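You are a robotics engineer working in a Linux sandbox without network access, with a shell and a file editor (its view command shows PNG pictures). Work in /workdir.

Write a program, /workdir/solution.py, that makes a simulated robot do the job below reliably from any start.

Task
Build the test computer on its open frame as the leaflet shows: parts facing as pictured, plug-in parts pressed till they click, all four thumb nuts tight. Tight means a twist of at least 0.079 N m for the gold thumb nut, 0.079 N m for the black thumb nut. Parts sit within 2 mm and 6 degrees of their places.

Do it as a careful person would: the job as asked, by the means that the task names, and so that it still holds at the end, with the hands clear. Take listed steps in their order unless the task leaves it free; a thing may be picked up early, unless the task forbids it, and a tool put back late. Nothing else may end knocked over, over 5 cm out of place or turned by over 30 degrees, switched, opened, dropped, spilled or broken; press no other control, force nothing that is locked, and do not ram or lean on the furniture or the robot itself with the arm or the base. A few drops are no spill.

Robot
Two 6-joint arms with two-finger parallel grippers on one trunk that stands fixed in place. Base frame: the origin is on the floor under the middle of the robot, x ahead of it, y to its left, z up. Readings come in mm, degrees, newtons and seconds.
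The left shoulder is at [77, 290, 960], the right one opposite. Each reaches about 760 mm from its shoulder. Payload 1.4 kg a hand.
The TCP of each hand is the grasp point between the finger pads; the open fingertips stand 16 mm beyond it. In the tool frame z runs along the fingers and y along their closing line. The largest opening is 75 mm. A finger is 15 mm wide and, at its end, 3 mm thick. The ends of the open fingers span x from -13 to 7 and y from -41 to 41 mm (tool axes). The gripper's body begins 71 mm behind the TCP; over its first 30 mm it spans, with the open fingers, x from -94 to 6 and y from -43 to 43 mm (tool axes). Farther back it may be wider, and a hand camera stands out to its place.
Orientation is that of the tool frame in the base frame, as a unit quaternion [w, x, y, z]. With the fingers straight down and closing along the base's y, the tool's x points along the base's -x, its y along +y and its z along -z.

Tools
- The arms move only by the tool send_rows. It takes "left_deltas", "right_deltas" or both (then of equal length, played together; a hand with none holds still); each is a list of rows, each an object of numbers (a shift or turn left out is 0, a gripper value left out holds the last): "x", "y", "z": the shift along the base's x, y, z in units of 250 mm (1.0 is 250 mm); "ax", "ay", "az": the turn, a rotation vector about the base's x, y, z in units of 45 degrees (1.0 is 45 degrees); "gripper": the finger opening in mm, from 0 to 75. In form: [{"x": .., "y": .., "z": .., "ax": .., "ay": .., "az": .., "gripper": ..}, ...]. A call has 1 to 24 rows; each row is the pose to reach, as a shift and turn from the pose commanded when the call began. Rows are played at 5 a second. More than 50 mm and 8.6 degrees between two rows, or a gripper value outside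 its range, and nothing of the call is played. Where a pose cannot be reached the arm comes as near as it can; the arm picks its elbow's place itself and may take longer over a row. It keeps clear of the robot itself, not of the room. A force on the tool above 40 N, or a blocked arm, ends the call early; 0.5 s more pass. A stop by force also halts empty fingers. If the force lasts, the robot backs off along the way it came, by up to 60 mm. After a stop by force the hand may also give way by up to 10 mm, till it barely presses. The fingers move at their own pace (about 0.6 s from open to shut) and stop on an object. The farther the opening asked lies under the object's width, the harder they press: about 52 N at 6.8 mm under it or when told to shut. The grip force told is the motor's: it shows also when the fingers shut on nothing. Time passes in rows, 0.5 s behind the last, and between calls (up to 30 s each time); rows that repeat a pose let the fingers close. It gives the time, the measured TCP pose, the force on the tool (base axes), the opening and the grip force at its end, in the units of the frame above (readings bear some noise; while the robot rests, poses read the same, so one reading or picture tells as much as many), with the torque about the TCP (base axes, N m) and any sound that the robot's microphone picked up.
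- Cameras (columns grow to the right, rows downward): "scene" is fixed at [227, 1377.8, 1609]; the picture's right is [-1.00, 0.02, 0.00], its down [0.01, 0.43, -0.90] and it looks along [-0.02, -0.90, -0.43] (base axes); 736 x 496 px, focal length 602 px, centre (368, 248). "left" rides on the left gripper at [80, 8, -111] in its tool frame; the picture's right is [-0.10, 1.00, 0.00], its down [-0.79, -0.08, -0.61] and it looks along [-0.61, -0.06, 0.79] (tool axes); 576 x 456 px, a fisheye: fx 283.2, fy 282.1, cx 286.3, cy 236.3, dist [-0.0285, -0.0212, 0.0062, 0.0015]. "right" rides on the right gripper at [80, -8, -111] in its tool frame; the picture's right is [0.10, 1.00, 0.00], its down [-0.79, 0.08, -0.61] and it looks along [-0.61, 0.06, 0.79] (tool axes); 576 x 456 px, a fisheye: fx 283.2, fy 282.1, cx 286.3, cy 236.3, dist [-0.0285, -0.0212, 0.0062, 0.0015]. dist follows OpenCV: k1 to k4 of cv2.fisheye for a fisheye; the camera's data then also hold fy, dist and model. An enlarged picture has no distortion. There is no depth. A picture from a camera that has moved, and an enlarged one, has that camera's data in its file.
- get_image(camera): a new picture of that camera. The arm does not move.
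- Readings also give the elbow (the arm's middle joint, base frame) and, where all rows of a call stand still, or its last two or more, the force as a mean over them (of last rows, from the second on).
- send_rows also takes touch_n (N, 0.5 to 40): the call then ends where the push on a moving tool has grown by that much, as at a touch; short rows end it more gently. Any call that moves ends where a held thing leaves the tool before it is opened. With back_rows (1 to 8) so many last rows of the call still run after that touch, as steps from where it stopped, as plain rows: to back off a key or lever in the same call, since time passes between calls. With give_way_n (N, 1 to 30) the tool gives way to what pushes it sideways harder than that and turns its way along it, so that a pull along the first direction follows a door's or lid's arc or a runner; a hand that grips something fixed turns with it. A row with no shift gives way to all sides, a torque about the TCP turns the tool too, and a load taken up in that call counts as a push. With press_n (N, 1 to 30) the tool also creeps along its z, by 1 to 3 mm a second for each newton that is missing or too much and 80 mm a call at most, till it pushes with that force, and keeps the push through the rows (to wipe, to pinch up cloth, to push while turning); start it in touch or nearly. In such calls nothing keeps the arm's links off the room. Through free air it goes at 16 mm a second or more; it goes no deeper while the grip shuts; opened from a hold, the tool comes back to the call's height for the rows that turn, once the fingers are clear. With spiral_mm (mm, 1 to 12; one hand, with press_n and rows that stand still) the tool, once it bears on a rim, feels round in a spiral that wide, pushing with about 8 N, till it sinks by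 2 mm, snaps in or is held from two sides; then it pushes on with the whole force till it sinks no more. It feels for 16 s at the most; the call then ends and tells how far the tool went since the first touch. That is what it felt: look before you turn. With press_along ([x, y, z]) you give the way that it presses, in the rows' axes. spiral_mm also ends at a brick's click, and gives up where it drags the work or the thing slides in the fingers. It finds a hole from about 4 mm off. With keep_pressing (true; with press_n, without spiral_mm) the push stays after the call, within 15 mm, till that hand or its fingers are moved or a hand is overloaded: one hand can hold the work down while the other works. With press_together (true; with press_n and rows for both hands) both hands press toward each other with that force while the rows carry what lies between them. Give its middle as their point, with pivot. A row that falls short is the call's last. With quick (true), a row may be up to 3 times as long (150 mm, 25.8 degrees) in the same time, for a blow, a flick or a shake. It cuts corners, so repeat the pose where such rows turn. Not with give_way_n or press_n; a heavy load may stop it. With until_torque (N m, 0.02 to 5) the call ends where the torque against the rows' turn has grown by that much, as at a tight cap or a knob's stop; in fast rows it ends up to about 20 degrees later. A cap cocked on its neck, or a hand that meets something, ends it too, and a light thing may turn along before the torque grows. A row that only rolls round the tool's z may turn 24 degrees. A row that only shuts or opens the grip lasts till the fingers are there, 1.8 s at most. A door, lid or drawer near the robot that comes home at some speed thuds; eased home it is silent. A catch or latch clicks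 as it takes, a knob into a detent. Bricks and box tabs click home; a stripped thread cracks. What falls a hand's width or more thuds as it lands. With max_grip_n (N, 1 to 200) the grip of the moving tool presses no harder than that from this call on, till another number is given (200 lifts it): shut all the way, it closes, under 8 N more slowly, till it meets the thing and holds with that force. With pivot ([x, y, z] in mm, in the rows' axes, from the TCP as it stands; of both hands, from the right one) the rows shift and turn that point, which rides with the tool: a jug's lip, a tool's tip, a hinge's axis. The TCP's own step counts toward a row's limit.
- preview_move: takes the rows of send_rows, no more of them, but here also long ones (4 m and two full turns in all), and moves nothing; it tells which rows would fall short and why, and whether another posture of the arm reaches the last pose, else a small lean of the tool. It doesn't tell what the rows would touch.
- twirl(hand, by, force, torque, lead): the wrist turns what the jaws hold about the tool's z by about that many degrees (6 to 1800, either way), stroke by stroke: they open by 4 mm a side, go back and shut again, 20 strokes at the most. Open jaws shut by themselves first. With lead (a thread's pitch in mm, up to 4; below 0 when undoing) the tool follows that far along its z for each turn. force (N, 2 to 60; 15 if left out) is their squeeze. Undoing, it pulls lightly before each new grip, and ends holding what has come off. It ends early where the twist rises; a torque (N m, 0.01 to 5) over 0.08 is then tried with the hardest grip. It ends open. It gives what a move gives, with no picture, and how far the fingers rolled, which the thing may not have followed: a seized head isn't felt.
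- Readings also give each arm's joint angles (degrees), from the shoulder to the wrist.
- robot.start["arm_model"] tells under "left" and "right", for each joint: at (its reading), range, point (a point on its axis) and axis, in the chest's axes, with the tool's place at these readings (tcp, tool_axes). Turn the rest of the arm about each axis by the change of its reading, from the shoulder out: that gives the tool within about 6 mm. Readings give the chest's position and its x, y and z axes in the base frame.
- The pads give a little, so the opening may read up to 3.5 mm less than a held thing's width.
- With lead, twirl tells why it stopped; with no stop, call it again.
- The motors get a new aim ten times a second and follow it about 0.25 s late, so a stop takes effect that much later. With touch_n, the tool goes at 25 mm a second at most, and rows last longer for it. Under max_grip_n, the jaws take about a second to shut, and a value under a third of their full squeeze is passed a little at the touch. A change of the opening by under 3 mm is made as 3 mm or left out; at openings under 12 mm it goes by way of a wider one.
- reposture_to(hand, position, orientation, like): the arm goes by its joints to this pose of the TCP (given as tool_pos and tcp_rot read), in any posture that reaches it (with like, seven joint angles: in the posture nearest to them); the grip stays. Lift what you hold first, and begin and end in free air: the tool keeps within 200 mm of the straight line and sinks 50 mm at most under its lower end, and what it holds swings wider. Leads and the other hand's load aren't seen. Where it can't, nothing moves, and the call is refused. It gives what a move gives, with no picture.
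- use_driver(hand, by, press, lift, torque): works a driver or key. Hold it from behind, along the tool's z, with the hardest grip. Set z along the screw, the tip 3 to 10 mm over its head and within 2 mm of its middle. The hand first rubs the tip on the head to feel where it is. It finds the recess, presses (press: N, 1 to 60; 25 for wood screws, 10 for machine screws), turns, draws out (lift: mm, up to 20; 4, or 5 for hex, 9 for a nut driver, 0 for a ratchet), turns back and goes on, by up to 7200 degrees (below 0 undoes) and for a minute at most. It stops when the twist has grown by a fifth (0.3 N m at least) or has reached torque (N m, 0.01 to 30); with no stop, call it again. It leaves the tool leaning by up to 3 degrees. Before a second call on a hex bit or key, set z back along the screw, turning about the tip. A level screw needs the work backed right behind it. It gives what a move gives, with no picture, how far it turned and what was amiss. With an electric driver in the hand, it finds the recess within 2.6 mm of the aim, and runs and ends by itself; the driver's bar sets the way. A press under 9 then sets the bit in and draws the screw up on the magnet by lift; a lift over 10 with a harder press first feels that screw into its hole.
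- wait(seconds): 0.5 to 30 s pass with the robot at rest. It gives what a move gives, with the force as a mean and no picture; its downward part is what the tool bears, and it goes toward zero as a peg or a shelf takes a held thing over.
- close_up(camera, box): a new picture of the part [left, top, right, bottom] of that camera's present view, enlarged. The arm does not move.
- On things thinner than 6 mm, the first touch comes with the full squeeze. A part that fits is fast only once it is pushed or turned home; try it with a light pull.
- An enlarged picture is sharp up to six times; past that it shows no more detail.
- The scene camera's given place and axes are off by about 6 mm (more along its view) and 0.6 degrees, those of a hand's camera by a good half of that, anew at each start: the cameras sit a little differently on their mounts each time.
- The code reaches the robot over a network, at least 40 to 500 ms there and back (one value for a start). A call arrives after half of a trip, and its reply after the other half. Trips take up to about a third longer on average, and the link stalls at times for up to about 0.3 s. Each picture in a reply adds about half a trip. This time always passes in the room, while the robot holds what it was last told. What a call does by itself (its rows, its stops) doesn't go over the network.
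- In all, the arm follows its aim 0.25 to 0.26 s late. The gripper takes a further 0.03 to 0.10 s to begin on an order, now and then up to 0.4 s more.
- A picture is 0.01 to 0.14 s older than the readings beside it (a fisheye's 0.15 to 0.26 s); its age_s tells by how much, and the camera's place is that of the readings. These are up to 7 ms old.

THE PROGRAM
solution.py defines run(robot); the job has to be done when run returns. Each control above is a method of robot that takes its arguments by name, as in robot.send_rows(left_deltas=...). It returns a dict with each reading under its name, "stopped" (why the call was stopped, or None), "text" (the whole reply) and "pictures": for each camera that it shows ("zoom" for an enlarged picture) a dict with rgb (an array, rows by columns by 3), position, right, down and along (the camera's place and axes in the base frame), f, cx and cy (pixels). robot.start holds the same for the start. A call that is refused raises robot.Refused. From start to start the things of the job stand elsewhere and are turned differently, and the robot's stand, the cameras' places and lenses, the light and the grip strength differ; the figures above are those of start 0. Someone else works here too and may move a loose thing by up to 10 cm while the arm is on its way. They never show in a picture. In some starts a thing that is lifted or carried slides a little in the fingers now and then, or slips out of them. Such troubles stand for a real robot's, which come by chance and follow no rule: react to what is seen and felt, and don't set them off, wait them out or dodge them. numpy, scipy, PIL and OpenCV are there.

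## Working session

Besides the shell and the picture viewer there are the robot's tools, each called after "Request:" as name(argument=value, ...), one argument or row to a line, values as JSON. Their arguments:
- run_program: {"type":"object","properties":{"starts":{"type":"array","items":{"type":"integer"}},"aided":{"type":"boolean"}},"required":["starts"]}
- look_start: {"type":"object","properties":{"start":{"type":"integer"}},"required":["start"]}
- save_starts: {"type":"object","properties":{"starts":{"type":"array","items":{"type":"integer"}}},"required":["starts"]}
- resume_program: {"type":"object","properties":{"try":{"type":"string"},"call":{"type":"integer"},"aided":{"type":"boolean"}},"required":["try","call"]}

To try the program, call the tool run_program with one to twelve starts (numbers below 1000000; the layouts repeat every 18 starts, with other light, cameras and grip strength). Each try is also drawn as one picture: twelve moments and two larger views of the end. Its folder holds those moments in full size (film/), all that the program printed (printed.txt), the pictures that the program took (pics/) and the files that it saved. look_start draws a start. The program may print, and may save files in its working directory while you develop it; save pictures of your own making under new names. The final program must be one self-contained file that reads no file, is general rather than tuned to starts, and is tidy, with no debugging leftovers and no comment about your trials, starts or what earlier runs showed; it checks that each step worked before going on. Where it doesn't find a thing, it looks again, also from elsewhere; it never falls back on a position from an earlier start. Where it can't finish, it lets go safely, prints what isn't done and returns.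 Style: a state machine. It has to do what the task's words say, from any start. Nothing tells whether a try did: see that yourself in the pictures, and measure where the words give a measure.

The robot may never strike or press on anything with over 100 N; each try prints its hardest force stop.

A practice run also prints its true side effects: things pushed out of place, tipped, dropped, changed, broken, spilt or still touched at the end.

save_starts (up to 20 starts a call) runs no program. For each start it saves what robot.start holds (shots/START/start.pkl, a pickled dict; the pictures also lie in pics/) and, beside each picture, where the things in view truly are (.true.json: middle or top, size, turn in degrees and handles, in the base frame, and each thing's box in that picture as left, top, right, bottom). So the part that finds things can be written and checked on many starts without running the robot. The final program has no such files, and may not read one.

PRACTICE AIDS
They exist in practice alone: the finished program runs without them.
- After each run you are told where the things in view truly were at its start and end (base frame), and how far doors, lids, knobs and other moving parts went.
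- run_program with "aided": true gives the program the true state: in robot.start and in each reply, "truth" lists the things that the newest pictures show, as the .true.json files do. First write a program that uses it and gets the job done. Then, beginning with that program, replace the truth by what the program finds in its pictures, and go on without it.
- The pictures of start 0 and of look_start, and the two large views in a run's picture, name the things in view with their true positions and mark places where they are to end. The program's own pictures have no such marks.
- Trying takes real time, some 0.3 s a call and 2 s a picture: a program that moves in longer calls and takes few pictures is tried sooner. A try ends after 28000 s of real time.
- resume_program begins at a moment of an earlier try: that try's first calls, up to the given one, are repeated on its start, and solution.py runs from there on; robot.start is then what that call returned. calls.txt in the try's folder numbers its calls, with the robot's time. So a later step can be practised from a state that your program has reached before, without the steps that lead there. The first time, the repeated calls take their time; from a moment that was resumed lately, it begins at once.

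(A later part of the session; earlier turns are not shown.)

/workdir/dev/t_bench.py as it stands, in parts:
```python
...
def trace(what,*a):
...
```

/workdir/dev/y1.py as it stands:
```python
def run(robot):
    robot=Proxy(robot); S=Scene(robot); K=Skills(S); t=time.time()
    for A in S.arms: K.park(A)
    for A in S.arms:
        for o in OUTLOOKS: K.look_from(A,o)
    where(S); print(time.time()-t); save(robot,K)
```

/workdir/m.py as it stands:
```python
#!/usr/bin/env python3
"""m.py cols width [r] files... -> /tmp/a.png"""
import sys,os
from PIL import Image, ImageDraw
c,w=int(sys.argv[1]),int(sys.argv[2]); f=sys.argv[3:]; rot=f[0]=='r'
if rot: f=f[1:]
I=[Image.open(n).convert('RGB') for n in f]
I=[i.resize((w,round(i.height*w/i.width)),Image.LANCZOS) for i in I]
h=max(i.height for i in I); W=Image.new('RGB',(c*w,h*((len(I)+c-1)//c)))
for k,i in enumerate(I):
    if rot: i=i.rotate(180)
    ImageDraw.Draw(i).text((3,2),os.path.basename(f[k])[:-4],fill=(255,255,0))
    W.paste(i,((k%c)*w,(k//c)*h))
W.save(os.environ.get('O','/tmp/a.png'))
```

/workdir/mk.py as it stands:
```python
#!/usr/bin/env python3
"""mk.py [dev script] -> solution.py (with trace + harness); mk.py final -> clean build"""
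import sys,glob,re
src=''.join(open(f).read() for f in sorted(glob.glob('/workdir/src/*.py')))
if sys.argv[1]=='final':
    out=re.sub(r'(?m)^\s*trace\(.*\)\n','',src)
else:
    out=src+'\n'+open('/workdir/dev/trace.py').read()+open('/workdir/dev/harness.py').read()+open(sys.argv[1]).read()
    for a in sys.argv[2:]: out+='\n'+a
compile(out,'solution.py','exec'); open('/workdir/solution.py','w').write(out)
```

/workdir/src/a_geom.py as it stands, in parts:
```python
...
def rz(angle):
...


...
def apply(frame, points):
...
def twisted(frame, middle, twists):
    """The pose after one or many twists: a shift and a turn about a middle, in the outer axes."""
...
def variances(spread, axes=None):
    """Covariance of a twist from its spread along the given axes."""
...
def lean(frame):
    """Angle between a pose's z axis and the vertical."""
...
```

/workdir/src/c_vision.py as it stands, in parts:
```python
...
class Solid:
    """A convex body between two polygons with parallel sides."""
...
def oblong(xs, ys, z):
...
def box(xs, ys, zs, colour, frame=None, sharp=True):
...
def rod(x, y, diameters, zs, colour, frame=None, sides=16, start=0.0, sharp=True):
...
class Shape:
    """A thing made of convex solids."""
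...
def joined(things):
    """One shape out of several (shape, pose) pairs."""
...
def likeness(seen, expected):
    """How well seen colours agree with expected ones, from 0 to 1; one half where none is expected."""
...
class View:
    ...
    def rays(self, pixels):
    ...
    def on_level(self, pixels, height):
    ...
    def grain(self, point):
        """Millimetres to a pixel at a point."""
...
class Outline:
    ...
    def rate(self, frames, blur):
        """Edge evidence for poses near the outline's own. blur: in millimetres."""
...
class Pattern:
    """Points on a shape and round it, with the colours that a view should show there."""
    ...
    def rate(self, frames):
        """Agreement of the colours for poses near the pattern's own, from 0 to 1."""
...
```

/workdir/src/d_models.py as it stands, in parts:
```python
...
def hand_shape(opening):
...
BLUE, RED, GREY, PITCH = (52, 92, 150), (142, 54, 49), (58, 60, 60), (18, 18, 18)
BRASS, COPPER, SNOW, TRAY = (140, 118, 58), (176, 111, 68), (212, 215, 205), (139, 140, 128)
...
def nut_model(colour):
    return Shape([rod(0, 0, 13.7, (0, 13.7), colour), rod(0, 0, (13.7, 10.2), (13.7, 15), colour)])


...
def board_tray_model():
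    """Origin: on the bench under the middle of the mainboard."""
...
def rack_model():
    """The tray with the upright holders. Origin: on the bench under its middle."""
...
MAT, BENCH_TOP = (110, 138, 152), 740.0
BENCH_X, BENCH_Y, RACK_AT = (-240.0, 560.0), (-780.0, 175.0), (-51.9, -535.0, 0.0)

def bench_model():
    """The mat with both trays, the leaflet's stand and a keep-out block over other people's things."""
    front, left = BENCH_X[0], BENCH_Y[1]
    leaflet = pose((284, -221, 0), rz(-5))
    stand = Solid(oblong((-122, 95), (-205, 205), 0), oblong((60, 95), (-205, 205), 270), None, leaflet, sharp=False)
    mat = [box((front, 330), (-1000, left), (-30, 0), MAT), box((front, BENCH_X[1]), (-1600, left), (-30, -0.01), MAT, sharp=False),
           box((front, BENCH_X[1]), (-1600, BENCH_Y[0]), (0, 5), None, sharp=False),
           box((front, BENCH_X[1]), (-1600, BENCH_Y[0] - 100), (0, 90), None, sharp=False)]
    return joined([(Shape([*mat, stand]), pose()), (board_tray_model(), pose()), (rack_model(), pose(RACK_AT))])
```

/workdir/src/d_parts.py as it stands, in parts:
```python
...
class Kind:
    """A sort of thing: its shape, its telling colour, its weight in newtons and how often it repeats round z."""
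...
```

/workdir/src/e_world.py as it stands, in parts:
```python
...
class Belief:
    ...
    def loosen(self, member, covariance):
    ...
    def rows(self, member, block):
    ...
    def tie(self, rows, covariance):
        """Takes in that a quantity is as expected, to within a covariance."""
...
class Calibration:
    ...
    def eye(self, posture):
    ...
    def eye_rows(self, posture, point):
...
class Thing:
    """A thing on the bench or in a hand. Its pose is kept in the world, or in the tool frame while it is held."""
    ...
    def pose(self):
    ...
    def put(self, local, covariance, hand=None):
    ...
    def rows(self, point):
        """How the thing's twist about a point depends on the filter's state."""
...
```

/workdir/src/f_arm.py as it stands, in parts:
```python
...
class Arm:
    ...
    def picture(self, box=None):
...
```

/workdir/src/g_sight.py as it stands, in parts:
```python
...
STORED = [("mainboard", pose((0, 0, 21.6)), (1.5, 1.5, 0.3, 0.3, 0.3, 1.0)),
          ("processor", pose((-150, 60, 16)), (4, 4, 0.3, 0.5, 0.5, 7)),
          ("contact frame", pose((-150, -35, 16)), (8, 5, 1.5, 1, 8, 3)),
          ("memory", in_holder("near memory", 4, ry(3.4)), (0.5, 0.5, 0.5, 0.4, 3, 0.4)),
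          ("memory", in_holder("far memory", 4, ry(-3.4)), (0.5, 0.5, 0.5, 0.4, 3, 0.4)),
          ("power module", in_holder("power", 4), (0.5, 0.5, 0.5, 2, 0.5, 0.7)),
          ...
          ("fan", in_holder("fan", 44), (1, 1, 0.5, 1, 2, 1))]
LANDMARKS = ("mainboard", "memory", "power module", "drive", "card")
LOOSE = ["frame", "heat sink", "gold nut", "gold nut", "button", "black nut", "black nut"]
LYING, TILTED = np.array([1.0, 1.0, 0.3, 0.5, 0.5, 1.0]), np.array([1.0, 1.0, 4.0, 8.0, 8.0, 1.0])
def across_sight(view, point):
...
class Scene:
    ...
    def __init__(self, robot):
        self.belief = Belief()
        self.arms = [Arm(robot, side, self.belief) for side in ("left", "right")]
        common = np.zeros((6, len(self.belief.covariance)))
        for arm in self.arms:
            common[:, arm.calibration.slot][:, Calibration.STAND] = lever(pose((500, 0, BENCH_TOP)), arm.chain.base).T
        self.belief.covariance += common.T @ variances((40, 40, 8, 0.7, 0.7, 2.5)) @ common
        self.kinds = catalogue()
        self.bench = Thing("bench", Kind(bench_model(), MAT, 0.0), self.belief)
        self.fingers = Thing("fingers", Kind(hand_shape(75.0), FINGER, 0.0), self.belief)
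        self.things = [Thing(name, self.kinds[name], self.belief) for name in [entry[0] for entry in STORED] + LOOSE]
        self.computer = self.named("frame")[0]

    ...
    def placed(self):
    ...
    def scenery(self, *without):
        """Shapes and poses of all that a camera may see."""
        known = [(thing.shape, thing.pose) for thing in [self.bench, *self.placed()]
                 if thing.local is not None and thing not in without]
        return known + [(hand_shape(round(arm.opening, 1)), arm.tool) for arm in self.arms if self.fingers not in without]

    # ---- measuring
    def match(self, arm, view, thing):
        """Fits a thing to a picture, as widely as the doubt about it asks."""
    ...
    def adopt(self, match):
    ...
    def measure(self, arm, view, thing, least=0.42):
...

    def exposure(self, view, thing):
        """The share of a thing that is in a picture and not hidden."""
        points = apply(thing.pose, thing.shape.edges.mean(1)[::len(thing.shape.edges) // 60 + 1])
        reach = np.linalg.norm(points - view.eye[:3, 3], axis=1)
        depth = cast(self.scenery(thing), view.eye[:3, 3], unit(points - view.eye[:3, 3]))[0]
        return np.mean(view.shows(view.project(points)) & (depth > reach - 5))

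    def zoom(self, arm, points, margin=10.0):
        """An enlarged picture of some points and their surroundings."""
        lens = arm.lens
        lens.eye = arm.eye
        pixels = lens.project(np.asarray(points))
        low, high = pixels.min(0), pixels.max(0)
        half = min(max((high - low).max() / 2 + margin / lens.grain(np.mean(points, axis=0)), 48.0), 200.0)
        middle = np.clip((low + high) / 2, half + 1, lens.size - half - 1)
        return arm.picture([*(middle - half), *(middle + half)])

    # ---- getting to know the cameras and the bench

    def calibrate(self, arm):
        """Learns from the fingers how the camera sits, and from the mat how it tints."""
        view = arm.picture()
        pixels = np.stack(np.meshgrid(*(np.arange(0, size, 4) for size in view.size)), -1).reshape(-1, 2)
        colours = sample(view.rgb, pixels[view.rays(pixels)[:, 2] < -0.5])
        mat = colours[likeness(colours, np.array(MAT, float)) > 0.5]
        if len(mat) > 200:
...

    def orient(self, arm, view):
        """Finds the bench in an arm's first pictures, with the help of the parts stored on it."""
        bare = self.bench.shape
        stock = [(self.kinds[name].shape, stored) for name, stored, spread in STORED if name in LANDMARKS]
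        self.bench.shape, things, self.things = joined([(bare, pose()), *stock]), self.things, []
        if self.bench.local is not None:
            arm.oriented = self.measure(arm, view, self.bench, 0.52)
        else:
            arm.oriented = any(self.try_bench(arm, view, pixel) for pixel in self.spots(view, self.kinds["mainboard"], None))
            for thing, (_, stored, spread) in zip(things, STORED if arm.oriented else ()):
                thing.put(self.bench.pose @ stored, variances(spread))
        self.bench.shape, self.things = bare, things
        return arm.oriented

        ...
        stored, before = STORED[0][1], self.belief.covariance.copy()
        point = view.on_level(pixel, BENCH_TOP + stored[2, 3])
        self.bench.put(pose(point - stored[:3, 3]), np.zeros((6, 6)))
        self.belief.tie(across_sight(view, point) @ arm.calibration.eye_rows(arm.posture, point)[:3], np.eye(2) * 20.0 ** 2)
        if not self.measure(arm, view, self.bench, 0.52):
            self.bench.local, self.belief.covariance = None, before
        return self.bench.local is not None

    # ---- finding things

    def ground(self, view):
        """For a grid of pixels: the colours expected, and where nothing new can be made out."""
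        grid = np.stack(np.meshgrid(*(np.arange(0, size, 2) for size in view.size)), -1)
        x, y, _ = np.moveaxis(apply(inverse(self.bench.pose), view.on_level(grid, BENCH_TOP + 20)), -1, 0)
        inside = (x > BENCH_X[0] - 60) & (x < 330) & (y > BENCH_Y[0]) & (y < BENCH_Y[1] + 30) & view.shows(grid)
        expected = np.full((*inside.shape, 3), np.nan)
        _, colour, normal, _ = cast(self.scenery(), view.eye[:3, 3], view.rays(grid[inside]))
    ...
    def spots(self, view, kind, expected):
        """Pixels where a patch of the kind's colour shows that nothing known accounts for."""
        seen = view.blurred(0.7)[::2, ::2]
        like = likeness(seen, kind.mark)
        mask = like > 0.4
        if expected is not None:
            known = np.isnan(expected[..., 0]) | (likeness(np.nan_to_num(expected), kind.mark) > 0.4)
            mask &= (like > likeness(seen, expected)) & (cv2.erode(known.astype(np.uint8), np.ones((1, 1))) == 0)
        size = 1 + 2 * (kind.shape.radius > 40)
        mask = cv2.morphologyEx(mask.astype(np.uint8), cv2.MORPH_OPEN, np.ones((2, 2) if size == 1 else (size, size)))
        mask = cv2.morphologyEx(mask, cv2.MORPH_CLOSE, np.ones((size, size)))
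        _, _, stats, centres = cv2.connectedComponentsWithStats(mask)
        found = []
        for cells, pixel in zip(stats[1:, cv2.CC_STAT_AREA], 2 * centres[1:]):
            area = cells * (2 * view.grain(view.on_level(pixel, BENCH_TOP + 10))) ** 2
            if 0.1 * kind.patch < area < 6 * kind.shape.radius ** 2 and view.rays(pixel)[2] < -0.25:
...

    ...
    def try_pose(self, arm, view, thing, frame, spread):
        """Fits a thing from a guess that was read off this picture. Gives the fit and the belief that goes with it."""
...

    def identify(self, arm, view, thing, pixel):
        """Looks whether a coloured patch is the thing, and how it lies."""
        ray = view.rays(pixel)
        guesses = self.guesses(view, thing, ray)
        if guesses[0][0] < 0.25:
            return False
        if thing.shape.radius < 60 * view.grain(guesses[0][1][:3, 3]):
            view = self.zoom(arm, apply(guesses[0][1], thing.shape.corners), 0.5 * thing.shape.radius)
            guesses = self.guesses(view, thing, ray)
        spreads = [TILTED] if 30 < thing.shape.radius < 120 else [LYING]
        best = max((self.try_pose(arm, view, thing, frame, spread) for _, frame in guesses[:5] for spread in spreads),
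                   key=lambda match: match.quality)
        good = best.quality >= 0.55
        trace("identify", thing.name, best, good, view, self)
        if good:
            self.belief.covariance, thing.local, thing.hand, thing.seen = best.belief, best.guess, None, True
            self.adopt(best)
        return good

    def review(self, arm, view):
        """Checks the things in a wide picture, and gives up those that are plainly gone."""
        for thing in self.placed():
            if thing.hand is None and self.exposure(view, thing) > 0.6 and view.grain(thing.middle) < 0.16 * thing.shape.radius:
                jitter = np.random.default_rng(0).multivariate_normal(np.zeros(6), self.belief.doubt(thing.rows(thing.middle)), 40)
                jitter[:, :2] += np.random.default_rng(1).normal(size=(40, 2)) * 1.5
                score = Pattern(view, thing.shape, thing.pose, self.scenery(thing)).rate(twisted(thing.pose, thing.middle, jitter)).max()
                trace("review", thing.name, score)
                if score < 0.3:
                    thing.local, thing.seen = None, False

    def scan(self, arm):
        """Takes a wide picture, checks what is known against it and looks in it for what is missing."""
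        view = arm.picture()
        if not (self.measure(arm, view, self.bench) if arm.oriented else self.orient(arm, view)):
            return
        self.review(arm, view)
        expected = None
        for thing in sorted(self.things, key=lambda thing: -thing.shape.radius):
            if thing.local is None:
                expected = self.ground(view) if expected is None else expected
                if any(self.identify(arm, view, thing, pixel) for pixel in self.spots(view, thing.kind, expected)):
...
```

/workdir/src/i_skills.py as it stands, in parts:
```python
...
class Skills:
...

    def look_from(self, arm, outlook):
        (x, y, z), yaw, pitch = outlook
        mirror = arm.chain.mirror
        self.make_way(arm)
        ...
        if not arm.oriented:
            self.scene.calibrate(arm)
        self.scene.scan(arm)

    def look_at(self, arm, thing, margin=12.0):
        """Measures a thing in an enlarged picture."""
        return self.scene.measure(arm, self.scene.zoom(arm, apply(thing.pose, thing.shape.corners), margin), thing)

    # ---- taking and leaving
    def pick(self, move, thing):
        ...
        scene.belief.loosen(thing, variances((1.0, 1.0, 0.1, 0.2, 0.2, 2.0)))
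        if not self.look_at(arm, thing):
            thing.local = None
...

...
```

```bash
cd /workdir && ls && ls runs | tail -30 && ls start0/pics && ls runs/022_start10 | head -80 && cat runs/022_start10/printed.txt | head -120
```

```text
dev
dump.py
lib.py
m.py
mk.py
old
pics
runs
shots
solution.py
src
start0
tab.py
008_start0
009_start0
010_start0
011_start0
012_start15
013_start0
013_start15
014_start10
015_start10
016_start10
017_start0
018_start0
019_start0
020_start0
020_start1
020_start2
020_start3
020_start4
020_start5
020_start6
020_start7
020_start8
021_start11
021_start14
021_start15
021_start16
021_start17
021_start9
022_start10
022_start4
000_left.json
000_left.png
000_right.json
000_right.png
000_scene.json
000_scene.png
calls.txt
ck0060.pkl
film
film.png
m001.jpg
m002.jpg
m003.jpg
m004.jpg
m005.jpg
m006.jpg
m007.jpg
m008.jpg
m009.jpg
m010.jpg
m011.jpg
m012.jpg
m013.jpg
m014.jpg
m015.jpg
m016.jpg
m017.jpg
m018.jpg
m019.jpg
m020.jpg
m021.jpg
m022.jpg
m023.jpg
m024.jpg
m025.jpg
m026.jpg
m027.jpg
m028.jpg
m029.jpg
m030.jpg
m031.jpg
m032.jpg
m033.jpg
m034.jpg
m035.jpg
m036.jpg
m037.jpg
m038.jpg
m039.jpg
m040.jpg
m041.jpg
m042.jpg
m043.jpg
m044.jpg
m045.jpg
m046.jpg
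m047.jpg
m048.jpg
m049.jpg
m050.jpg
pics
printed.txt
solution.py
001 meas fingers       ok  q0.80 s0.84 c0.76 n324 su1.0 tw[-1.4  1.  -1.   0.2 -0.1  0. ] @[396.8 430.4 998.7]
002 meas bench         ok  q0.55 s0.45 c0.68 n485 su4.7 tw[  21.7   33.3 -102.9    7.7    0.2   -0.1] @[503.1 396.8 734.2]
review mainboard 0.65
review processor 0.7
review contact frame 0.69
review cooler 0.2
003 iden frame         ok  q0.58 s0.50 c0.66 n348 su6.1 tw[  2.5 -23.3   9.6  -2.1  -1.6   6. ] @[470.8  74.4 749.6]
004 iden button        ok  q0.63 s0.79 c0.50 n139 su3.3 tw[-1.   5.8  7.5 -1.   0.8  8.3] @[291.7  84.6 755.4]
005 iden gold nut      ok  q0.70 s0.80 c0.61 n77 su2.7 tw[-0.8  0.5  0.8 -1.4  1.2 -5.6] @[326.4 186.3 755.8]
006 iden black nut     ok  q0.67 s0.84 c0.53 n50 su1.8 tw[-0.1  0.2  3.5 -0.2  0.4  1.1] @[285.  225.3 758.5]
007 iden black nut     BAD q0.36 s0.39 c0.34 n66 su2.4 tw[-2.4  0.5  2.3  0.2 -1.  12.9] @[433.7 320.2 768.6]
008 iden black nut     BAD q0.47 s0.70 c0.32 n30 su2.0 tw[ 0.1  3.4  0.8  0.1 -0.2 10.5] @[ 758.8 -157.4  747.5]
009 iden black nut     BAD q0.24 s0.15 c0.38 n109 su2.3 tw[  2.   -0.9   0.1  -0.    0.  -17.2] @[393.5 174.4 756.2]
010 meas bench         ok  q0.58 s0.54 c0.62 n259 su5.1 tw[-23.7   2.   -0.8   0.4  -0.1  -1.5] @[475.9 360.5 744.4]
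review mainboard 0.58
review contact frame 0.71
review memory 0.65
review memory 0.68
review power module 0.43
review drive 0.61
review fan 0.2
review frame 0.61
review gold nut 0.32
review button 0.2
review black nut 0.36
011 iden fan           BAD q0.47 s0.41 c0.54 n362 su2.7 tw[-9.8  4.5  4.   8.9  5.3  0.5] @[427.5 208.3 784. ]
012 iden fan           BAD q0.35 s0.49 c0.25 n161 su3.5 tw[-3.8 -3.4 -1.4 -7.1 10.1 28.4] @[ 624.7 -128.3  778.5]
013 iden fan           ok  q0.58 s0.68 c0.49 n214 su2.5 tw[  8.5 -12.4  -5.8   1.5   6.    4.3] @[472.2 -75.7 778.1]
014 iden heat sink     ok  q0.67 s0.68 c0.67 n472 su2.9 tw[ 0.3 -0.2  2.2 -0.7  1.5 -6.4] @[274.4 -16.2 742.2]
015 iden button        BAD q0.32 s0.29 c0.35 n60 su3.2 tw[-4.8 -0.1 -0.3 -0.  -0.2  4.6] @[ 324.4 -313.1  760.8]
016 iden button        ok  q0.75 s0.81 c0.70 n95 su2.0 tw[-0.7 -0.4  0.2 -0.8  0.8  4.8] @[298.8 100.4 748.2]
017 iden gold nut      ok  q0.65 s0.76 c0.56 n106 su2.8 tw[-2.7  2.4  3.9 -0.4  1.1 -0. ] @[397.4 -37.1 743.9]
018 iden black nut     BAD q0.53 s0.65 c0.44 n19 su6.1 tw[-3.7 11.9  0.2  0.  -0.  24.1] @[ 330.8 -302.   747. ]
019 iden black nut     BAD q0.27 s0.38 c0.18 n78 su3.6 tw[-1.1 -0.5 -4.1  0.1 -0.  16.4] @[524.8 369.7 762.1]
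020 meas bench         ok  q0.64 s0.65 c0.63 n176 su2.8 tw[-1.3  6.2 -3.4  0.4  0.  -0.1] @[480.8 361.  741.6]
review drive 0.63
review card 0.34
review fan 0.63
021 iden black nut     BAD q0.28 s0.28 c0.29 n86 su3.0 tw[ -1.   -2.2   0.3  -0.    0.  -25.2] @[564.2 211.1 747. ]
022 iden black nut     ok  q0.64 s0.62 c0.67 n49 su3.1 tw[-3.9  0.9  0.2  0.1 -0.1 15.8] @[ 523.1 -173.2  750.9]
023 meas bench         ok  q0.70 s0.69 c0.71 n94 su3.2 tw[-3.7 -3.6  9.3 -0.4 -0.6 -0.7] @[486.5 350.9 742.3]
024 meas fingers       ok  q0.74 s0.78 c0.69 n380 su2.2 tw[ 5.2 -0.3 -4.  -0.2 -0.1  0. ] @[ 374.6 -443.8 1008.7]
025 meas bench         ok  q0.68 s0.65 c0.71 n413 su3.5 tw[-2.7 37.6 -3.1  4.   2.7  0.1] @[472.7 397.4 794.4]
review power module 0.6
review drive 0.59
review card 0.6
review fan 0.48
026 iden cooler        BAD q0.26 s0.18 c0.37 n273 su2.0 tw[-11.3  -0.9  -1.7  -3.7  -2.3  -2. ] @[ 533.8 -347.4  806.4]
027 iden cooler        BAD q0.28 s0.22 c0.36 n315 su2.3 tw[ 8.1 10.7 -2.8 10.2 -8.   0.3] @[ 523.7 -168.   760.6]
028 meas bench         ok  q0.57 s0.51 c0.64 n263 su4.2 tw[ 9.3 -0.9  5.4  0.8 -1.  -0.1] @[492.7 354.4 752.4]
review mainboard 0.29
review processor 0.22
review contact frame 0.4
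review memory 0.64
review memory 0.61
review power module 0.54
review drive 0.61
review card 0.53
review fan 0.5
review frame 0.61
review heat sink 0.71
review gold nut 0.35
review button 0.29
review black nut 0.02
029 iden mainboard     BAD q0.32 s0.35 c0.29 n104 su2.3 tw[17.3  5.8 -0.1 -0.1  0.1 -9.9] @[430.5 289.7 761.7]
030 iden mainboard     BAD q0.39 s0.46 c0.33 n90 su2.7 tw[ -6.  -21.3   0.2   0.1  -0.3   0.2] @[ 630.1 -139.7  758. ]
031 iden cooler        ok  q0.72 s0.75 c0.69 n458 su5.1 tw[-21.  -10.2   4.7  -1.9   1.   32.3] @[ 536.6 -314.4  809.1]
032 iden processor     BAD q0.30 s0.24 c0.36 n226 su2.4 tw[  1.4 -11.    1.8   0.2  -0.1  13. ] @[322.  497.  741.8]
033 iden processor     BAD q0.25 s0.15 c0.43 n324 su1.4 tw[-3.2  0.2 -0.1 -0.   0.  -3.1] @[231.1  39.2 739.9]
034 iden processor     BAD q0.33 s0.18 c0.59 n95 su1.1 tw[-0.5  3.9 -0.3 -0.1  0.1 -0.9] @[567.9 404.3 739.7]
035 iden button        BAD q0.14 s0.20 c0.10 n176 su2.9 tw[-4.5 -0.1 -0.2 -0.  -0.1  0.9] @[ 356.8 -173.5  764.9]
036 iden button        BAD q0.24 s0.24 c0.24 n105 su2.9 tw[-2.8 -2.4  0.4 -0.9 -0.1 12.2] @[ 449.2 -217.1  752.4]
037 iden black nut     BAD q0.50 s0.51 c0.49 n94 su3.6 tw[ 0.2 -2.3 -0.7  0.2 -0.3 30.9] @[300.1  83.6 746. ]
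038 iden black nut     BAD q0.04 s0.06 c0.02 n42 su1.6 tw[ 1.6  1.1  0.2 -0.  -0.   6. ] @[ 367.4 -176.7  758.1]
039 meas bench         ok  q0.62 s0.66 c0.59 n222 su3.5 tw[ 4.3 -6.7  1.5 -0.  -0.3 -0.4] @[489.9 347.9 740.8]
review fan 0.57
review frame 0.64
040 iden mainboard     BAD q0.50 s0.54 c0.46 n110 su4.8 tw[ 36.3 -12.1   0.2   0.1   0.   -0.5] @[481.6 287.5 761.9]
041 iden mainboard     BAD q0.35 s0.39 c0.31 n122 su2.0 tw[ -3.8 -15.8  -0.3   0.    0.2   2.6] @[ 638.4 -131.3  757.5]
042 iden processor     BAD q0.26 s0.22 c0.30 n138 su3.3 tw[ 6.8 -6.4 -0.1  0.   0.  -4.4] @[389.4 493.6 739.9]
043 iden processor     BAD q0.33 s0.18 c0.60 n95 su0.4 tw[-0.2 -0.3  0.   0.   0.   3.9] @[561.9 382.9 740. ]
044 iden processor     BAD q0.18 s0.09 c0.36 n251 su2.6 tw[ -8.8 -10.    0.3   0.   -0.1   5.6] @[761.9 490.  740.3]
045 iden processor     BAD q0.35 s0.39 c0.32 n69 su2.5 tw[-1.6 -6.8 -0.9 -0.4  0.3 -4.4] @[454.5 228.8 739.1]
046 iden black nut     BAD q0.43 s0.37 c0.51 n66 su1.8 tw[ -0.    1.5   0.9   0.    0.1 -11.4] @[ 494.2 -109.1  751.7]
047 meas bench         ok  q0.65 s0.64 c0.65 n163 su1.9 tw[-1.9  1.9 -2.5 -0.1  0.4  0.3] @[474.3 354.4 737.1]
review card 0.62
review cooler 0.67
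048 iden button        BAD q0.53 s0.42 c0.65 n54 su3.0 tw[-1.5  3.2  0.  -0.1 -0.1 21.8] @[ 502.2 -113.9  752.1]
049 iden button        BAD q0.40 s0.37 c0.42 n114 su3.2 tw[  0.8  -3.8   0.9   0.1   0.1 -24.5] @[ 465.8 -226.1  766. ]
050 iden black nut     ok  q0.56 s0.49 c0.65 n55 su2.3 tw[-0.9 -2.7  1.1 -0.   0.  20.3] @[ 499.4 -111.   751.8]
  mainboard      None False
  processor      None False
  contact frame  ([-150.0, -35.0, 19.5], 0, 0) False
  memory         ([-166.1, -505.0, 20.6], 0, 3) False
  memory         ([-125.2, -505.0, 20.6], 0, 3) False
  power module   ([-145.1, -621.9, 22.9], 0, 0) False
  drive          ([-20.0, -568.0, 54.0], 0, 0) False
  card           ([-0.3, -624.7, 42.7], 0, 0) False
  cooler         ([65.5, -707.9, 32.5], -74, 116) True
  fan            ([-9.4, -431.5, 38.6], 36, 5) True
  frame          ([-6.1, -266.0, 16.4], 3, 1) True
  heat sink      ([-205.9, -371.3, 9.0], 21, 1) True
  gold nut       ([-150.5, -165.1, 7.5], -7, 179) True
  gold nut       ([-82.1, -394.3, 7.6], 3, 1) True
  button         None False
  black nut      ([-192.8, -128.9, 7.5], -1, 180) True
  black nut      ([13.3, -468.2, 10.7], -54, 90) True
139.00942134857178
== checkpoint 60 
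```

View /workdir/start0/pics/000_scene.png

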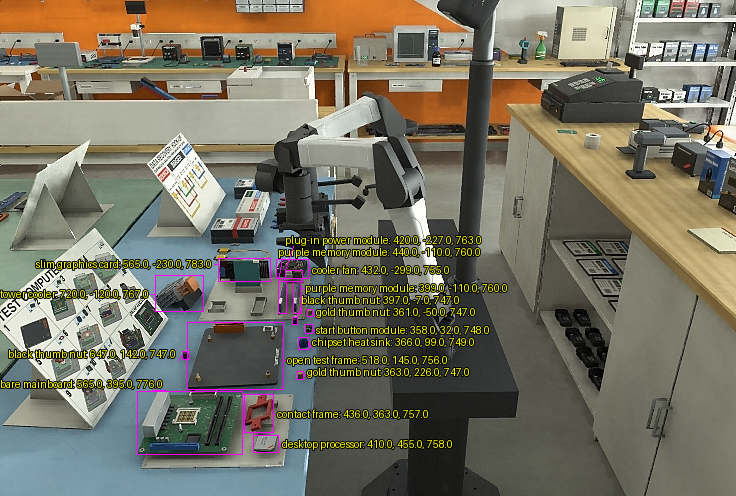

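```bash
cd /workdir && python3 tab.py 10 && ./m.py 3 576 runs/022_start10/m0{02,10,20,25,28,39}.jpg
```

```text
== 10 scene [ 340.2  978.9 1367.9] 451.6 L [249.0, 108.6, 1021.3] R [310.5, -115.0, 958.9] chest [-0.1, -0.1, 960.0] [1.0, -0.0002, 0.0]
  bare mainboard         [515.0, 395.0, 776.0] [170.0, 170.0, 32.0] -90.0 0 [760.0, 792.0] 
  black thumb nut        [321.0, 263.0, 747.0] [14.0, 14.0, 15.0] -99.0 0 [740.0, 755.0] 
  black thumb nut        [362.0, 23.0, 747.0] [14.0, 14.0, 15.0] 85.0 0 [740.0, 755.0] 
  chipset heat sink      [312.0, 23.0, 749.0] [20.0, 20.0, 18.0] -159.0 0 [740.0, 758.0] 
  contact frame          [365.0, 360.0, 759.0] [102.0, 54.0, 7.0] -90.0 0 [756.0, 763.0] 
  cooler fan             [507.0, -39.0, 784.0] [80.0, 25.0, 80.0] -54.0 0 [744.0, 824.0] 
  desktop processor      [365.0, 455.0, 758.0] [40.0, 40.0, 5.0] -90.0 0 [756.0, 761.0] 
  gold thumb nut         [364.0, 230.0, 747.0] [14.0, 14.0, 15.0] -158.0 0 [740.0, 755.0] 
  gold thumb nut         [434.0, 0.0, 747.0] [14.0, 14.0, 15.0] -12.0 0 [740.0, 755.0] 
  open test frame        [507.0, 146.0, 756.0] [238.0, 198.0, 33.0] -88.0 0 [740.0, 773.0] 
  plug-in power module   [370.0, -227.0, 763.0] [9.0, 50.0, 38.0] -90.0 0 [744.0, 782.0] 
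  purple memory module   [349.0, -110.0, 760.0] [133.0, 7.0, 33.0] -90.0 3 [744.0, 777.0] 
  purple memory module   [390.0, -110.0, 760.0] [133.0, 7.0, 33.0] -90.0 3 [744.0, 777.0] 
  slim graphics card     [515.0, -230.0, 783.0] [19.0, 144.0, 78.0] -90.0 0 [744.0, 822.0] 
  start button module    [341.0, 128.0, 748.0] [16.0, 16.0, 21.0] -52.0 90 [740.0, 756.0] 
  tower cooler           [577.0, -315.0, 767.0] [87.0, 68.0, 106.0] 15.0 118 [712.0, 822.0] 
```

View /tmp/a.png

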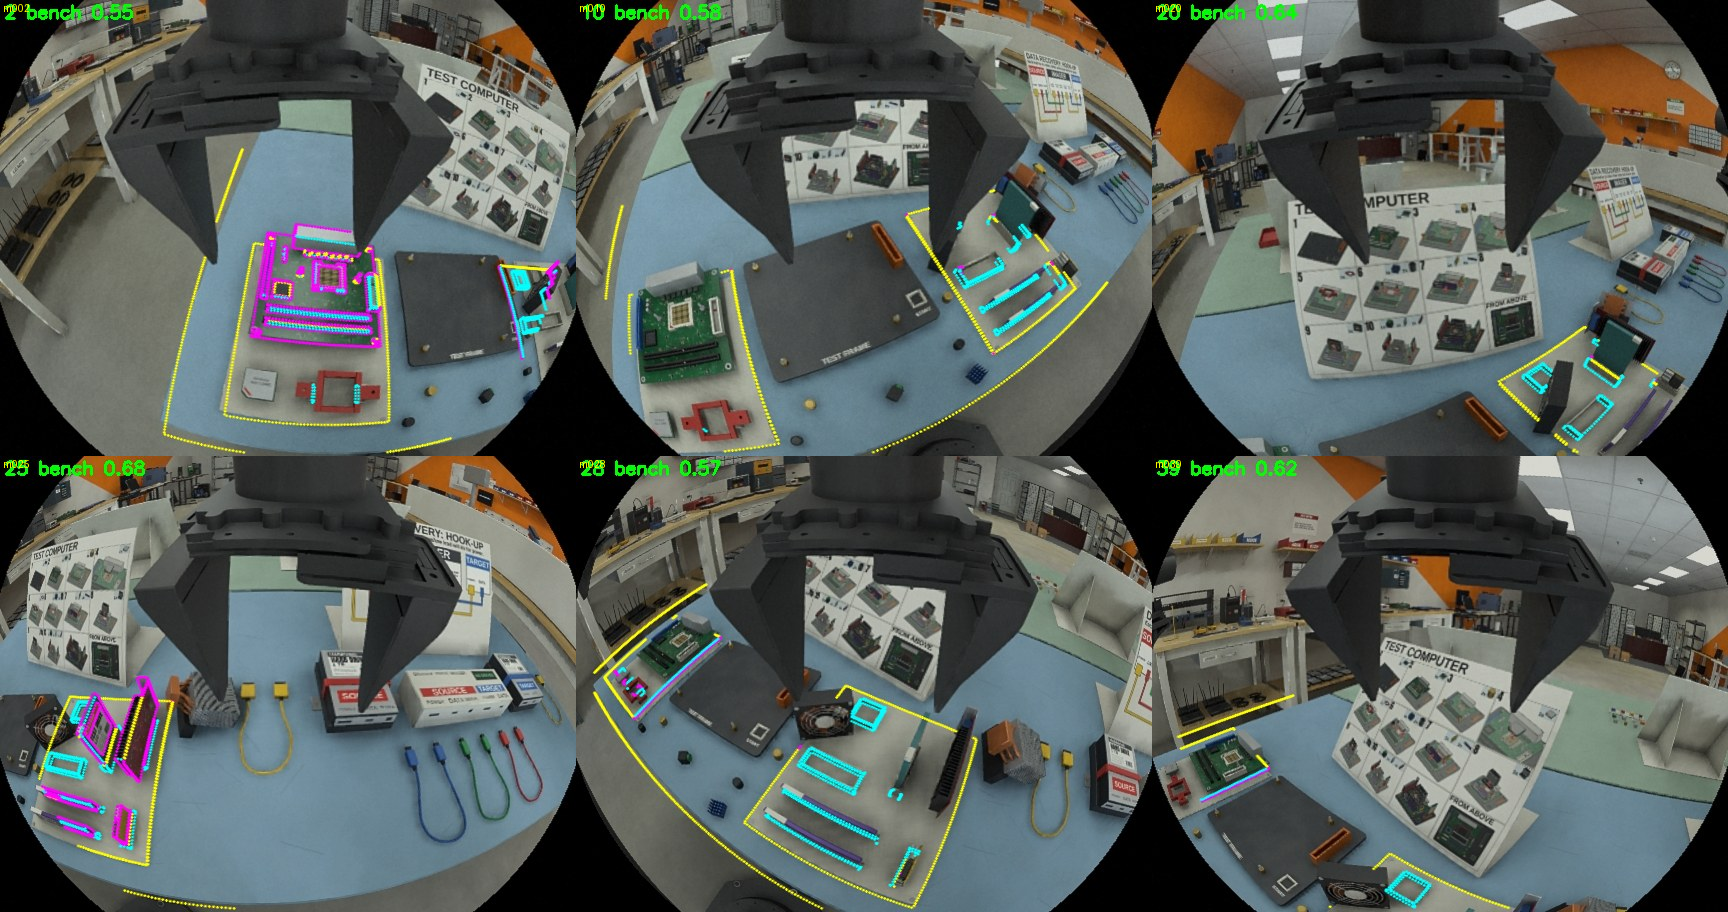

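```bash
cd /workdir && ./m.py 5 340 runs/022_start10/m0{04,05,06,13,14,16,17,22,37,48,50,31,18,46,08}.jpg
```

```text
(no output)
```

View /tmp/a.png

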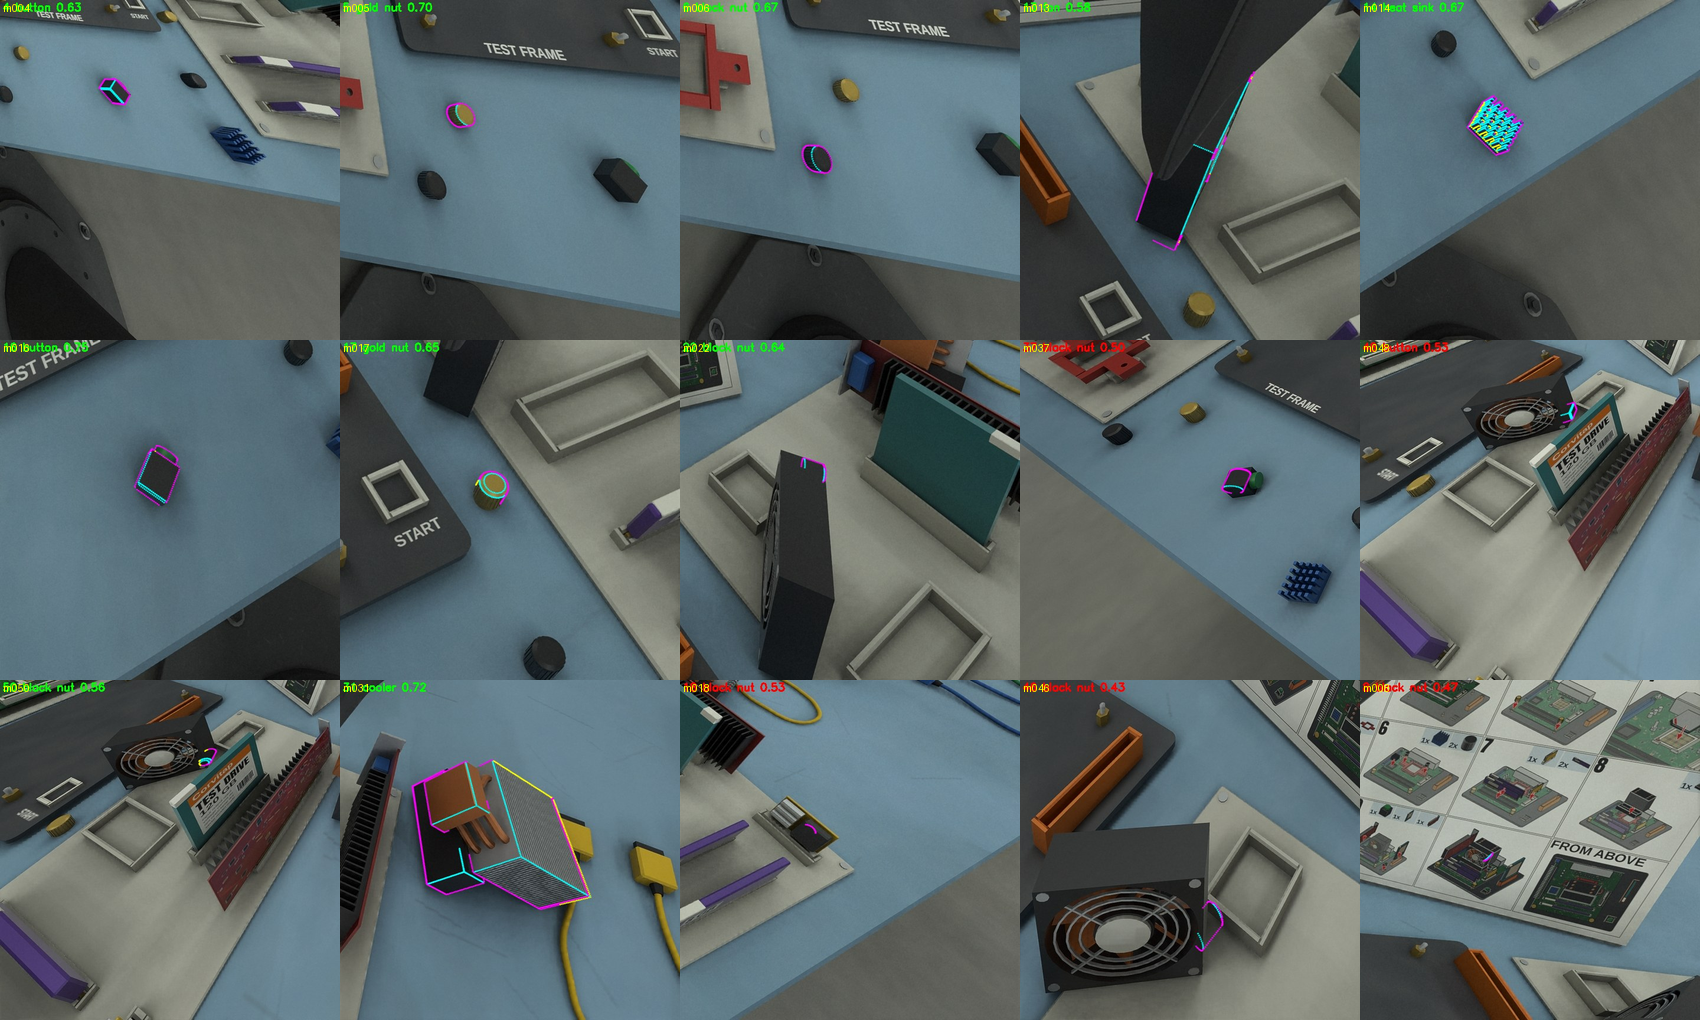

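```bash
cd /workdir && cp -r src old/src_0910 && python3 - <<'E'
import re
p='src/d_models.py'; s=open(p).read()
a=s.index('def bench_model():')
s=s[:a]+'''def mat_model():
    """The mat, the leaflet's stand and a keep-out block over other people's things."""
    front, left = BENCH_X[0], BENCH_Y[1]
    leaflet = pose((284, -221, 0), rz(-5))
    return Shape([Solid(oblong((-122, 95), (-205, 205), 0), oblong((60, 95), (-205, 205), 270), None, leaflet, sharp=False),
                  box(BENCH_X, (-1600, left), (-30, 0), MAT, sharp=False),
                  box(BENCH_X, (-1600, BENCH_Y[0]), (0, 5), None, sharp=False),
                  box(BENCH_X, (-1600, BENCH_Y[0] - 100), (0, 90), None, sharp=False)])


def trays():
    return [(board_tray_model(), pose()), (rack_model(), pose(RACK_AT))]
'''
s=s.replace('''    front, left = BENCH_X[0], BENCH_Y[1]
    leaflet''','''    leaflet''').replace('(-1600, left)','(-1600, BENCH_Y[1])')
s=s.replace('''    return Shape([rod(0, 0, 13.7, (0, 13.7), colour), rod(0, 0, (13.7, 10.2), (13.7, 15), colour)])''',
'''    return Shape([rod(0, 0, 13.7, (0, 13.7), colour), rod(0, 0, (13.7, 10.2), (13.7, 15), colour),
                  rod(0, 0, 4.5, (-0.02, 1), PITCH, sides=10)])''')
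open(p,'w').write(s)

p='src/g_sight.py'; s=open(p).read()
s=s.replace('''LANDMARKS = ("mainboard", "memory", "power module", "drive", "card")''','''LANDMARKS = (("mainboard",), ("memory", "power module", "drive", "card"))''')
s=s.replace('''        self.bench = Thing("bench", Kind(bench_model(), MAT, 0.0), self.belief)
''','''        self.mat = mat_model()
        self.bench = Thing("bench", Kind(joined([(self.mat, pose()), *trays()]), MAT, 0.0), self.belief)
        stocks = [[(self.kinds[name].shape, stored) for name, stored, _ in STORED if name in names] for names in LANDMARKS]
        self.landmarks = [Thing("tray", Kind(joined([tray, *stock]), TRAY, 0.0), self.belief) for tray, stock in zip(trays(), stocks)]
''')
s=s.replace('''        known = [(thing.shape, thing.pose) for thing in [self.bench, *self.placed()]
                 if thing.local is not None and thing not in without]
        return known + [(hand_shape(round(arm.opening, 1)), arm.tool) for arm in self.arms if self.fingers not in without]
''','''        hands = [(hand_shape(round(arm.opening, 1)), arm.tool) for arm in self.arms if self.fingers not in without]
        if any(thing in self.landmarks for thing in without):
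            return [(self.mat, self.bench.pose), *hands]
        return [(thing.shape, thing.pose) for thing in [self.bench, *self.placed()]
                if thing.local is not None and thing not in without] + hands
''')
a=s.index('    def orient(self'); b=s.index('    # ---- finding things')
s=s[:a]+'''    def orient(self, arm):
        """Finds the trays in an arm's first pictures, with the help of the parts stored on them."""
        view = arm.picture()
        if self.bench.local is None:
            arm.oriented = any(self.try_bench(arm, view, pixel) for pixel in self.spots(view, self.kinds["mainboard"], None))
            for thing, (_, stored, spread) in zip(self.things, STORED if arm.oriented else ()):
                thing.put(self.bench.pose @ stored, variances(spread))
            return
        for tray in sorted(self.landmarks, key=lambda tray: view.grain(tray.middle)):
            view.eye = arm.eye
            if self.exposure(view, tray) > 0.75 and view.grain(tray.middle) < 1.7:
                arm.oriented |= self.look_at(arm, tray, 0.55)

    def try_bench(self, arm, view, pixel):
        """Takes a green patch for the mainboard on its tray, and sees whether that fits."""
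        stored, before = STORED[0][1], self.belief.covariance.copy()
        point = view.on_level(pixel, BENCH_TOP + stored[2, 3])
        for thing in (self.bench, *self.landmarks):
            thing.put(pose(point - stored[:3, 3]), np.zeros((6, 6)))
        self.belief.tie(across_sight(view, point) @ arm.calibration.eye_rows(arm.posture, point)[:3], np.eye(2) * 20.0 ** 2)
        if not self.look_at(arm, self.landmarks[0], 0.58):
            self.bench.local, self.belief.covariance = None, before
        return self.bench.local is not None

'''+s[b:]
s=s.replace('''    # ---- getting to know''','''    def look_at(self, arm, thing, least=0.45):
        """Measures a thing in an enlarged picture."""
        doubt = self.belief.doubt(thing.rows(thing.middle) - arm.calibration.eye_rows(arm.posture, thing.middle))
        margin = 8.0 + min(1.5 * math.sqrt(np.trace(doubt[:3, :3])), 30.0)
        return self.measure(arm, self.zoom(arm, apply(thing.pose, thing.shape.corners), margin), thing, least)

    # ---- getting to know''')
a=s.index('    def identify(self')
s=s[:a]+'''    def identify(self, arm, view, thing, pixel):
        """Looks whether a coloured patch is the thing, and how it lies."""
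        ray = view.rays(pixel)
        guesses = self.guesses(view, thing, ray)
        if guesses[0][0] < 0.25:
            return False
        if thing.shape.radius < 90 * view.grain(guesses[0][1][:3, 3]):
            view = self.zoom(arm, apply(guesses[0][1], thing.shape.corners), 0.5 * thing.shape.radius)
            guesses = self.guesses(view, thing, ray)
            if guesses[0][0] < 0.35:
                return False
        spread = TILTED if 30 < thing.shape.radius < 120 else LYING
        best = max((self.try_pose(arm, view, thing, frame, spread) for _, frame in guesses[:5]),
                   key=lambda match: match.quality + 0.03 * (lean(match.frame) < 30))
        good = best.quality >= 0.58 and self.exposure(view, thing, best.frame) > 0.7
        trace("identify", thing.name, best, good, view, self)
        if good:
            self.belief.covariance, thing.local, thing.hand, thing.seen = best.belief, best.guess, None, True
            self.adopt(best)
        return good

    def plainly_shown(self, view, thing):
        return view.grain(thing.middle) < 0.25 + 0.1 * min(thing.shape.radius, 14.0) and self.exposure(view, thing) > 0.7

    def looks_right(self, view, thing):
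        """Whether the colours in a wide picture are much as the thing should make them."""
        jitter = np.random.default_rng(0).normal(size=(60, 6)) * (2.5, 2.5, 0.5, 0, 0, 1)
        pattern = Pattern(view, thing.shape, thing.pose, self.scenery(thing))
        return pattern.rate(twisted(thing.pose, thing.middle, jitter)).max() > 0.42

    def scan(self, arm):
        """Takes a wide picture, checks what is known against it and looks in it for what is missing."""
        view = arm.picture()
        things = sorted(self.things, key=lambda thing: -thing.shape.radius)
        for thing in things:
            if thing.local is not None and thing.hand is None and self.plainly_shown(view, thing):
                if not (thing.seen and self.looks_right(view, thing)):
                    self.belief.loosen(thing, variances((1.5, 1.5, 0.1, 0.3, 0.3, 3.0)) * thing.seen)
                    if not self.look_at(arm, thing, 0.52):
                        thing.local, thing.seen = None, False
                    view.eye = arm.eye
        expected = None
        for thing in things:
            if thing.local is None:
                expected = self.ground(view) if expected is None else expected
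                if any(self.identify(arm, view, thing, pixel) for pixel in self.spots(view, thing.kind, expected)):
                    expected, view.eye = None, arm.eye
'''
s=s.replace('''    def exposure(self, view, thing):
        """The share of a thing that is in a picture and not hidden."""
        points = apply(thing.pose, thing.shape.edges''','''    def exposure(self, view, thing, frame=None):
        """The share of a thing that is in a picture and not hidden."""
        points = apply(thing.pose if frame is None else frame, thing.shape.edges''')
s=s.replace("mask &= (like > likeness(seen, expected)) & (cv2.erode(known.astype(np.uint8), np.ones((1, 1))) == 0)","mask &= (like > likeness(seen, expected)) & ~known")
open(p,'w').write(s)
p='src/i_skills.py'; s=open(p).read()
s=s.replace('''            self.scene.calibrate(arm)
        self.scene.scan(arm)

    def look_at(self, arm, thing, margin=12.0):
        """Measures a thing in an enlarged picture."""
        return self.scene.measure(arm, self.scene.zoom(arm, apply(thing.pose, thing.shape.corners), margin), thing)
''','''            self.scene.calibrate(arm)
        if first:
            self.scene.orient(arm)
        if arm.oriented:
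            self.scene.scan(arm)
''').replace("def look_from(self, arm, outlook):","def look_from(self, arm, outlook, first=False):").replace("self.look_at(","self.scene.look_at(")
open(p,'w').write(s)
E
sed -i 's/K.look_from(A,o)/K.look_from(A,o,True)/' dev/y1.py; ./mk.py dev/y1.py; cat tab.py | head -20; cat dev/layouts.py | head -30
```

```text
import json,glob,pickle,sys
for s in map(int,sys.argv[1:]):
    d=pickle.load(open(f'shots/{s}/start.pkl','rb'))
    print('==',s,'scene',d['pictures']['scene']['position'],d['pictures']['scene']['f'],'L',d['left_tool_pos'],'R',d['right_tool_pos'],'chest',d['chest position'], d['chest axes'][0])
    seen={}
    for c in ('scene','left','right'):
        for t in json.load(open(f'shots/{s}/pics/000_{c}.true.json'))['things']:
            seen[(t['name'],tuple(t['centre']))]=t
    for k,t in sorted(seen.items()):
        print('  %-22s'%t['name'],t['centre'],t['size'],t['yaw'],t['tilt'],t['foot_top_z'],{a:b for a,b in t.items() if a not in('name','centre','size','yaw','tilt','foot_top_z','box')} or '')
exec(open('lib.py').read())
import json
def truth(s):
    seen={}
    for c in ('scene','left','right'):
        for t in json.load(open(f'shots/{s}/pics/000_{c}.true.json'))['things']: seen[(t['name'],tuple(t['centre']))]=t
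    return list(seen.values())
if __name__=='__main__':
  ims=[]
  for s in range(18):
    im=np.full((290,570,3),255,np.uint8); k=.46
    def px(p): return (int((610-p[1])*k),int((880-p[0])*k))
    def rect(c,yaw,a,b,col,th=1): cv2.polylines(im,[np.array([px(np.array(c[:2])+rz(yaw)[:2,:2]@np.array(p)) for p in ((a/2,b/2),(-a/2,b/2),(-a/2,-b/2),(a/2,-b/2))])],True,col,th)
    T=truth(s); B=[t for t in T if 'mainboard' in t['name']][0]['centre']
    for y in (300,-300): cv2.circle(im,px((60,y)),int(594*k),(210,210,210)); cv2.circle(im,px((60,y)),int(740*k),(210,210,255))
    cv2.line(im,px((B[0]-240,700)),px((B[0]-240,-700)),(0,0,0))
    rect((B[0]-60,B[1]),0,266,208,(150,150,150)); rect((B[0]-52,B[1]-535),0,282,240,(150,150,150))
    rect((B[0]-20,B[1]-568),0,70,7,(0,150,150))
    for t in T:
        n=t['name']; c=t['centre']; a,b,h=t['size']
        col=(200,150,0) if 'gold' in n else (0,0,255) if 'sink' in n else (0,160,0) if 'button' in n else (255,0,0) if 'contact' in n else (255,100,0) if 'tower' in n else (200,0,200) if 'fan' in n else (0,0,0)
        if t['tilt']>60:
            rect(c,t['yaw'],a,h,col,2); cv2.line(im,px(c),px(np.array(c[:2])+rz(t['yaw'])[:2,:2]@(0,-h*.7)),col)
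        else: rect(c,t['yaw'],a,b,col,2 if a<30 or 'fan' in n else 1)
        if 'test frame' in n: rect(np.array(c[:2])+rz(t['yaw']+90)[:2,:2]@(35,-101),t['yaw']+90,77,14,(255,100,0))
    cv2.putText(im,'%d  %d,%d'%(s,B[0],B[1]),(3,14),0,.5,(0,0,0)); im[-1]=0; im[:,-1]=0
    ims.append(im)
  show(ims,3,rot=False)
```

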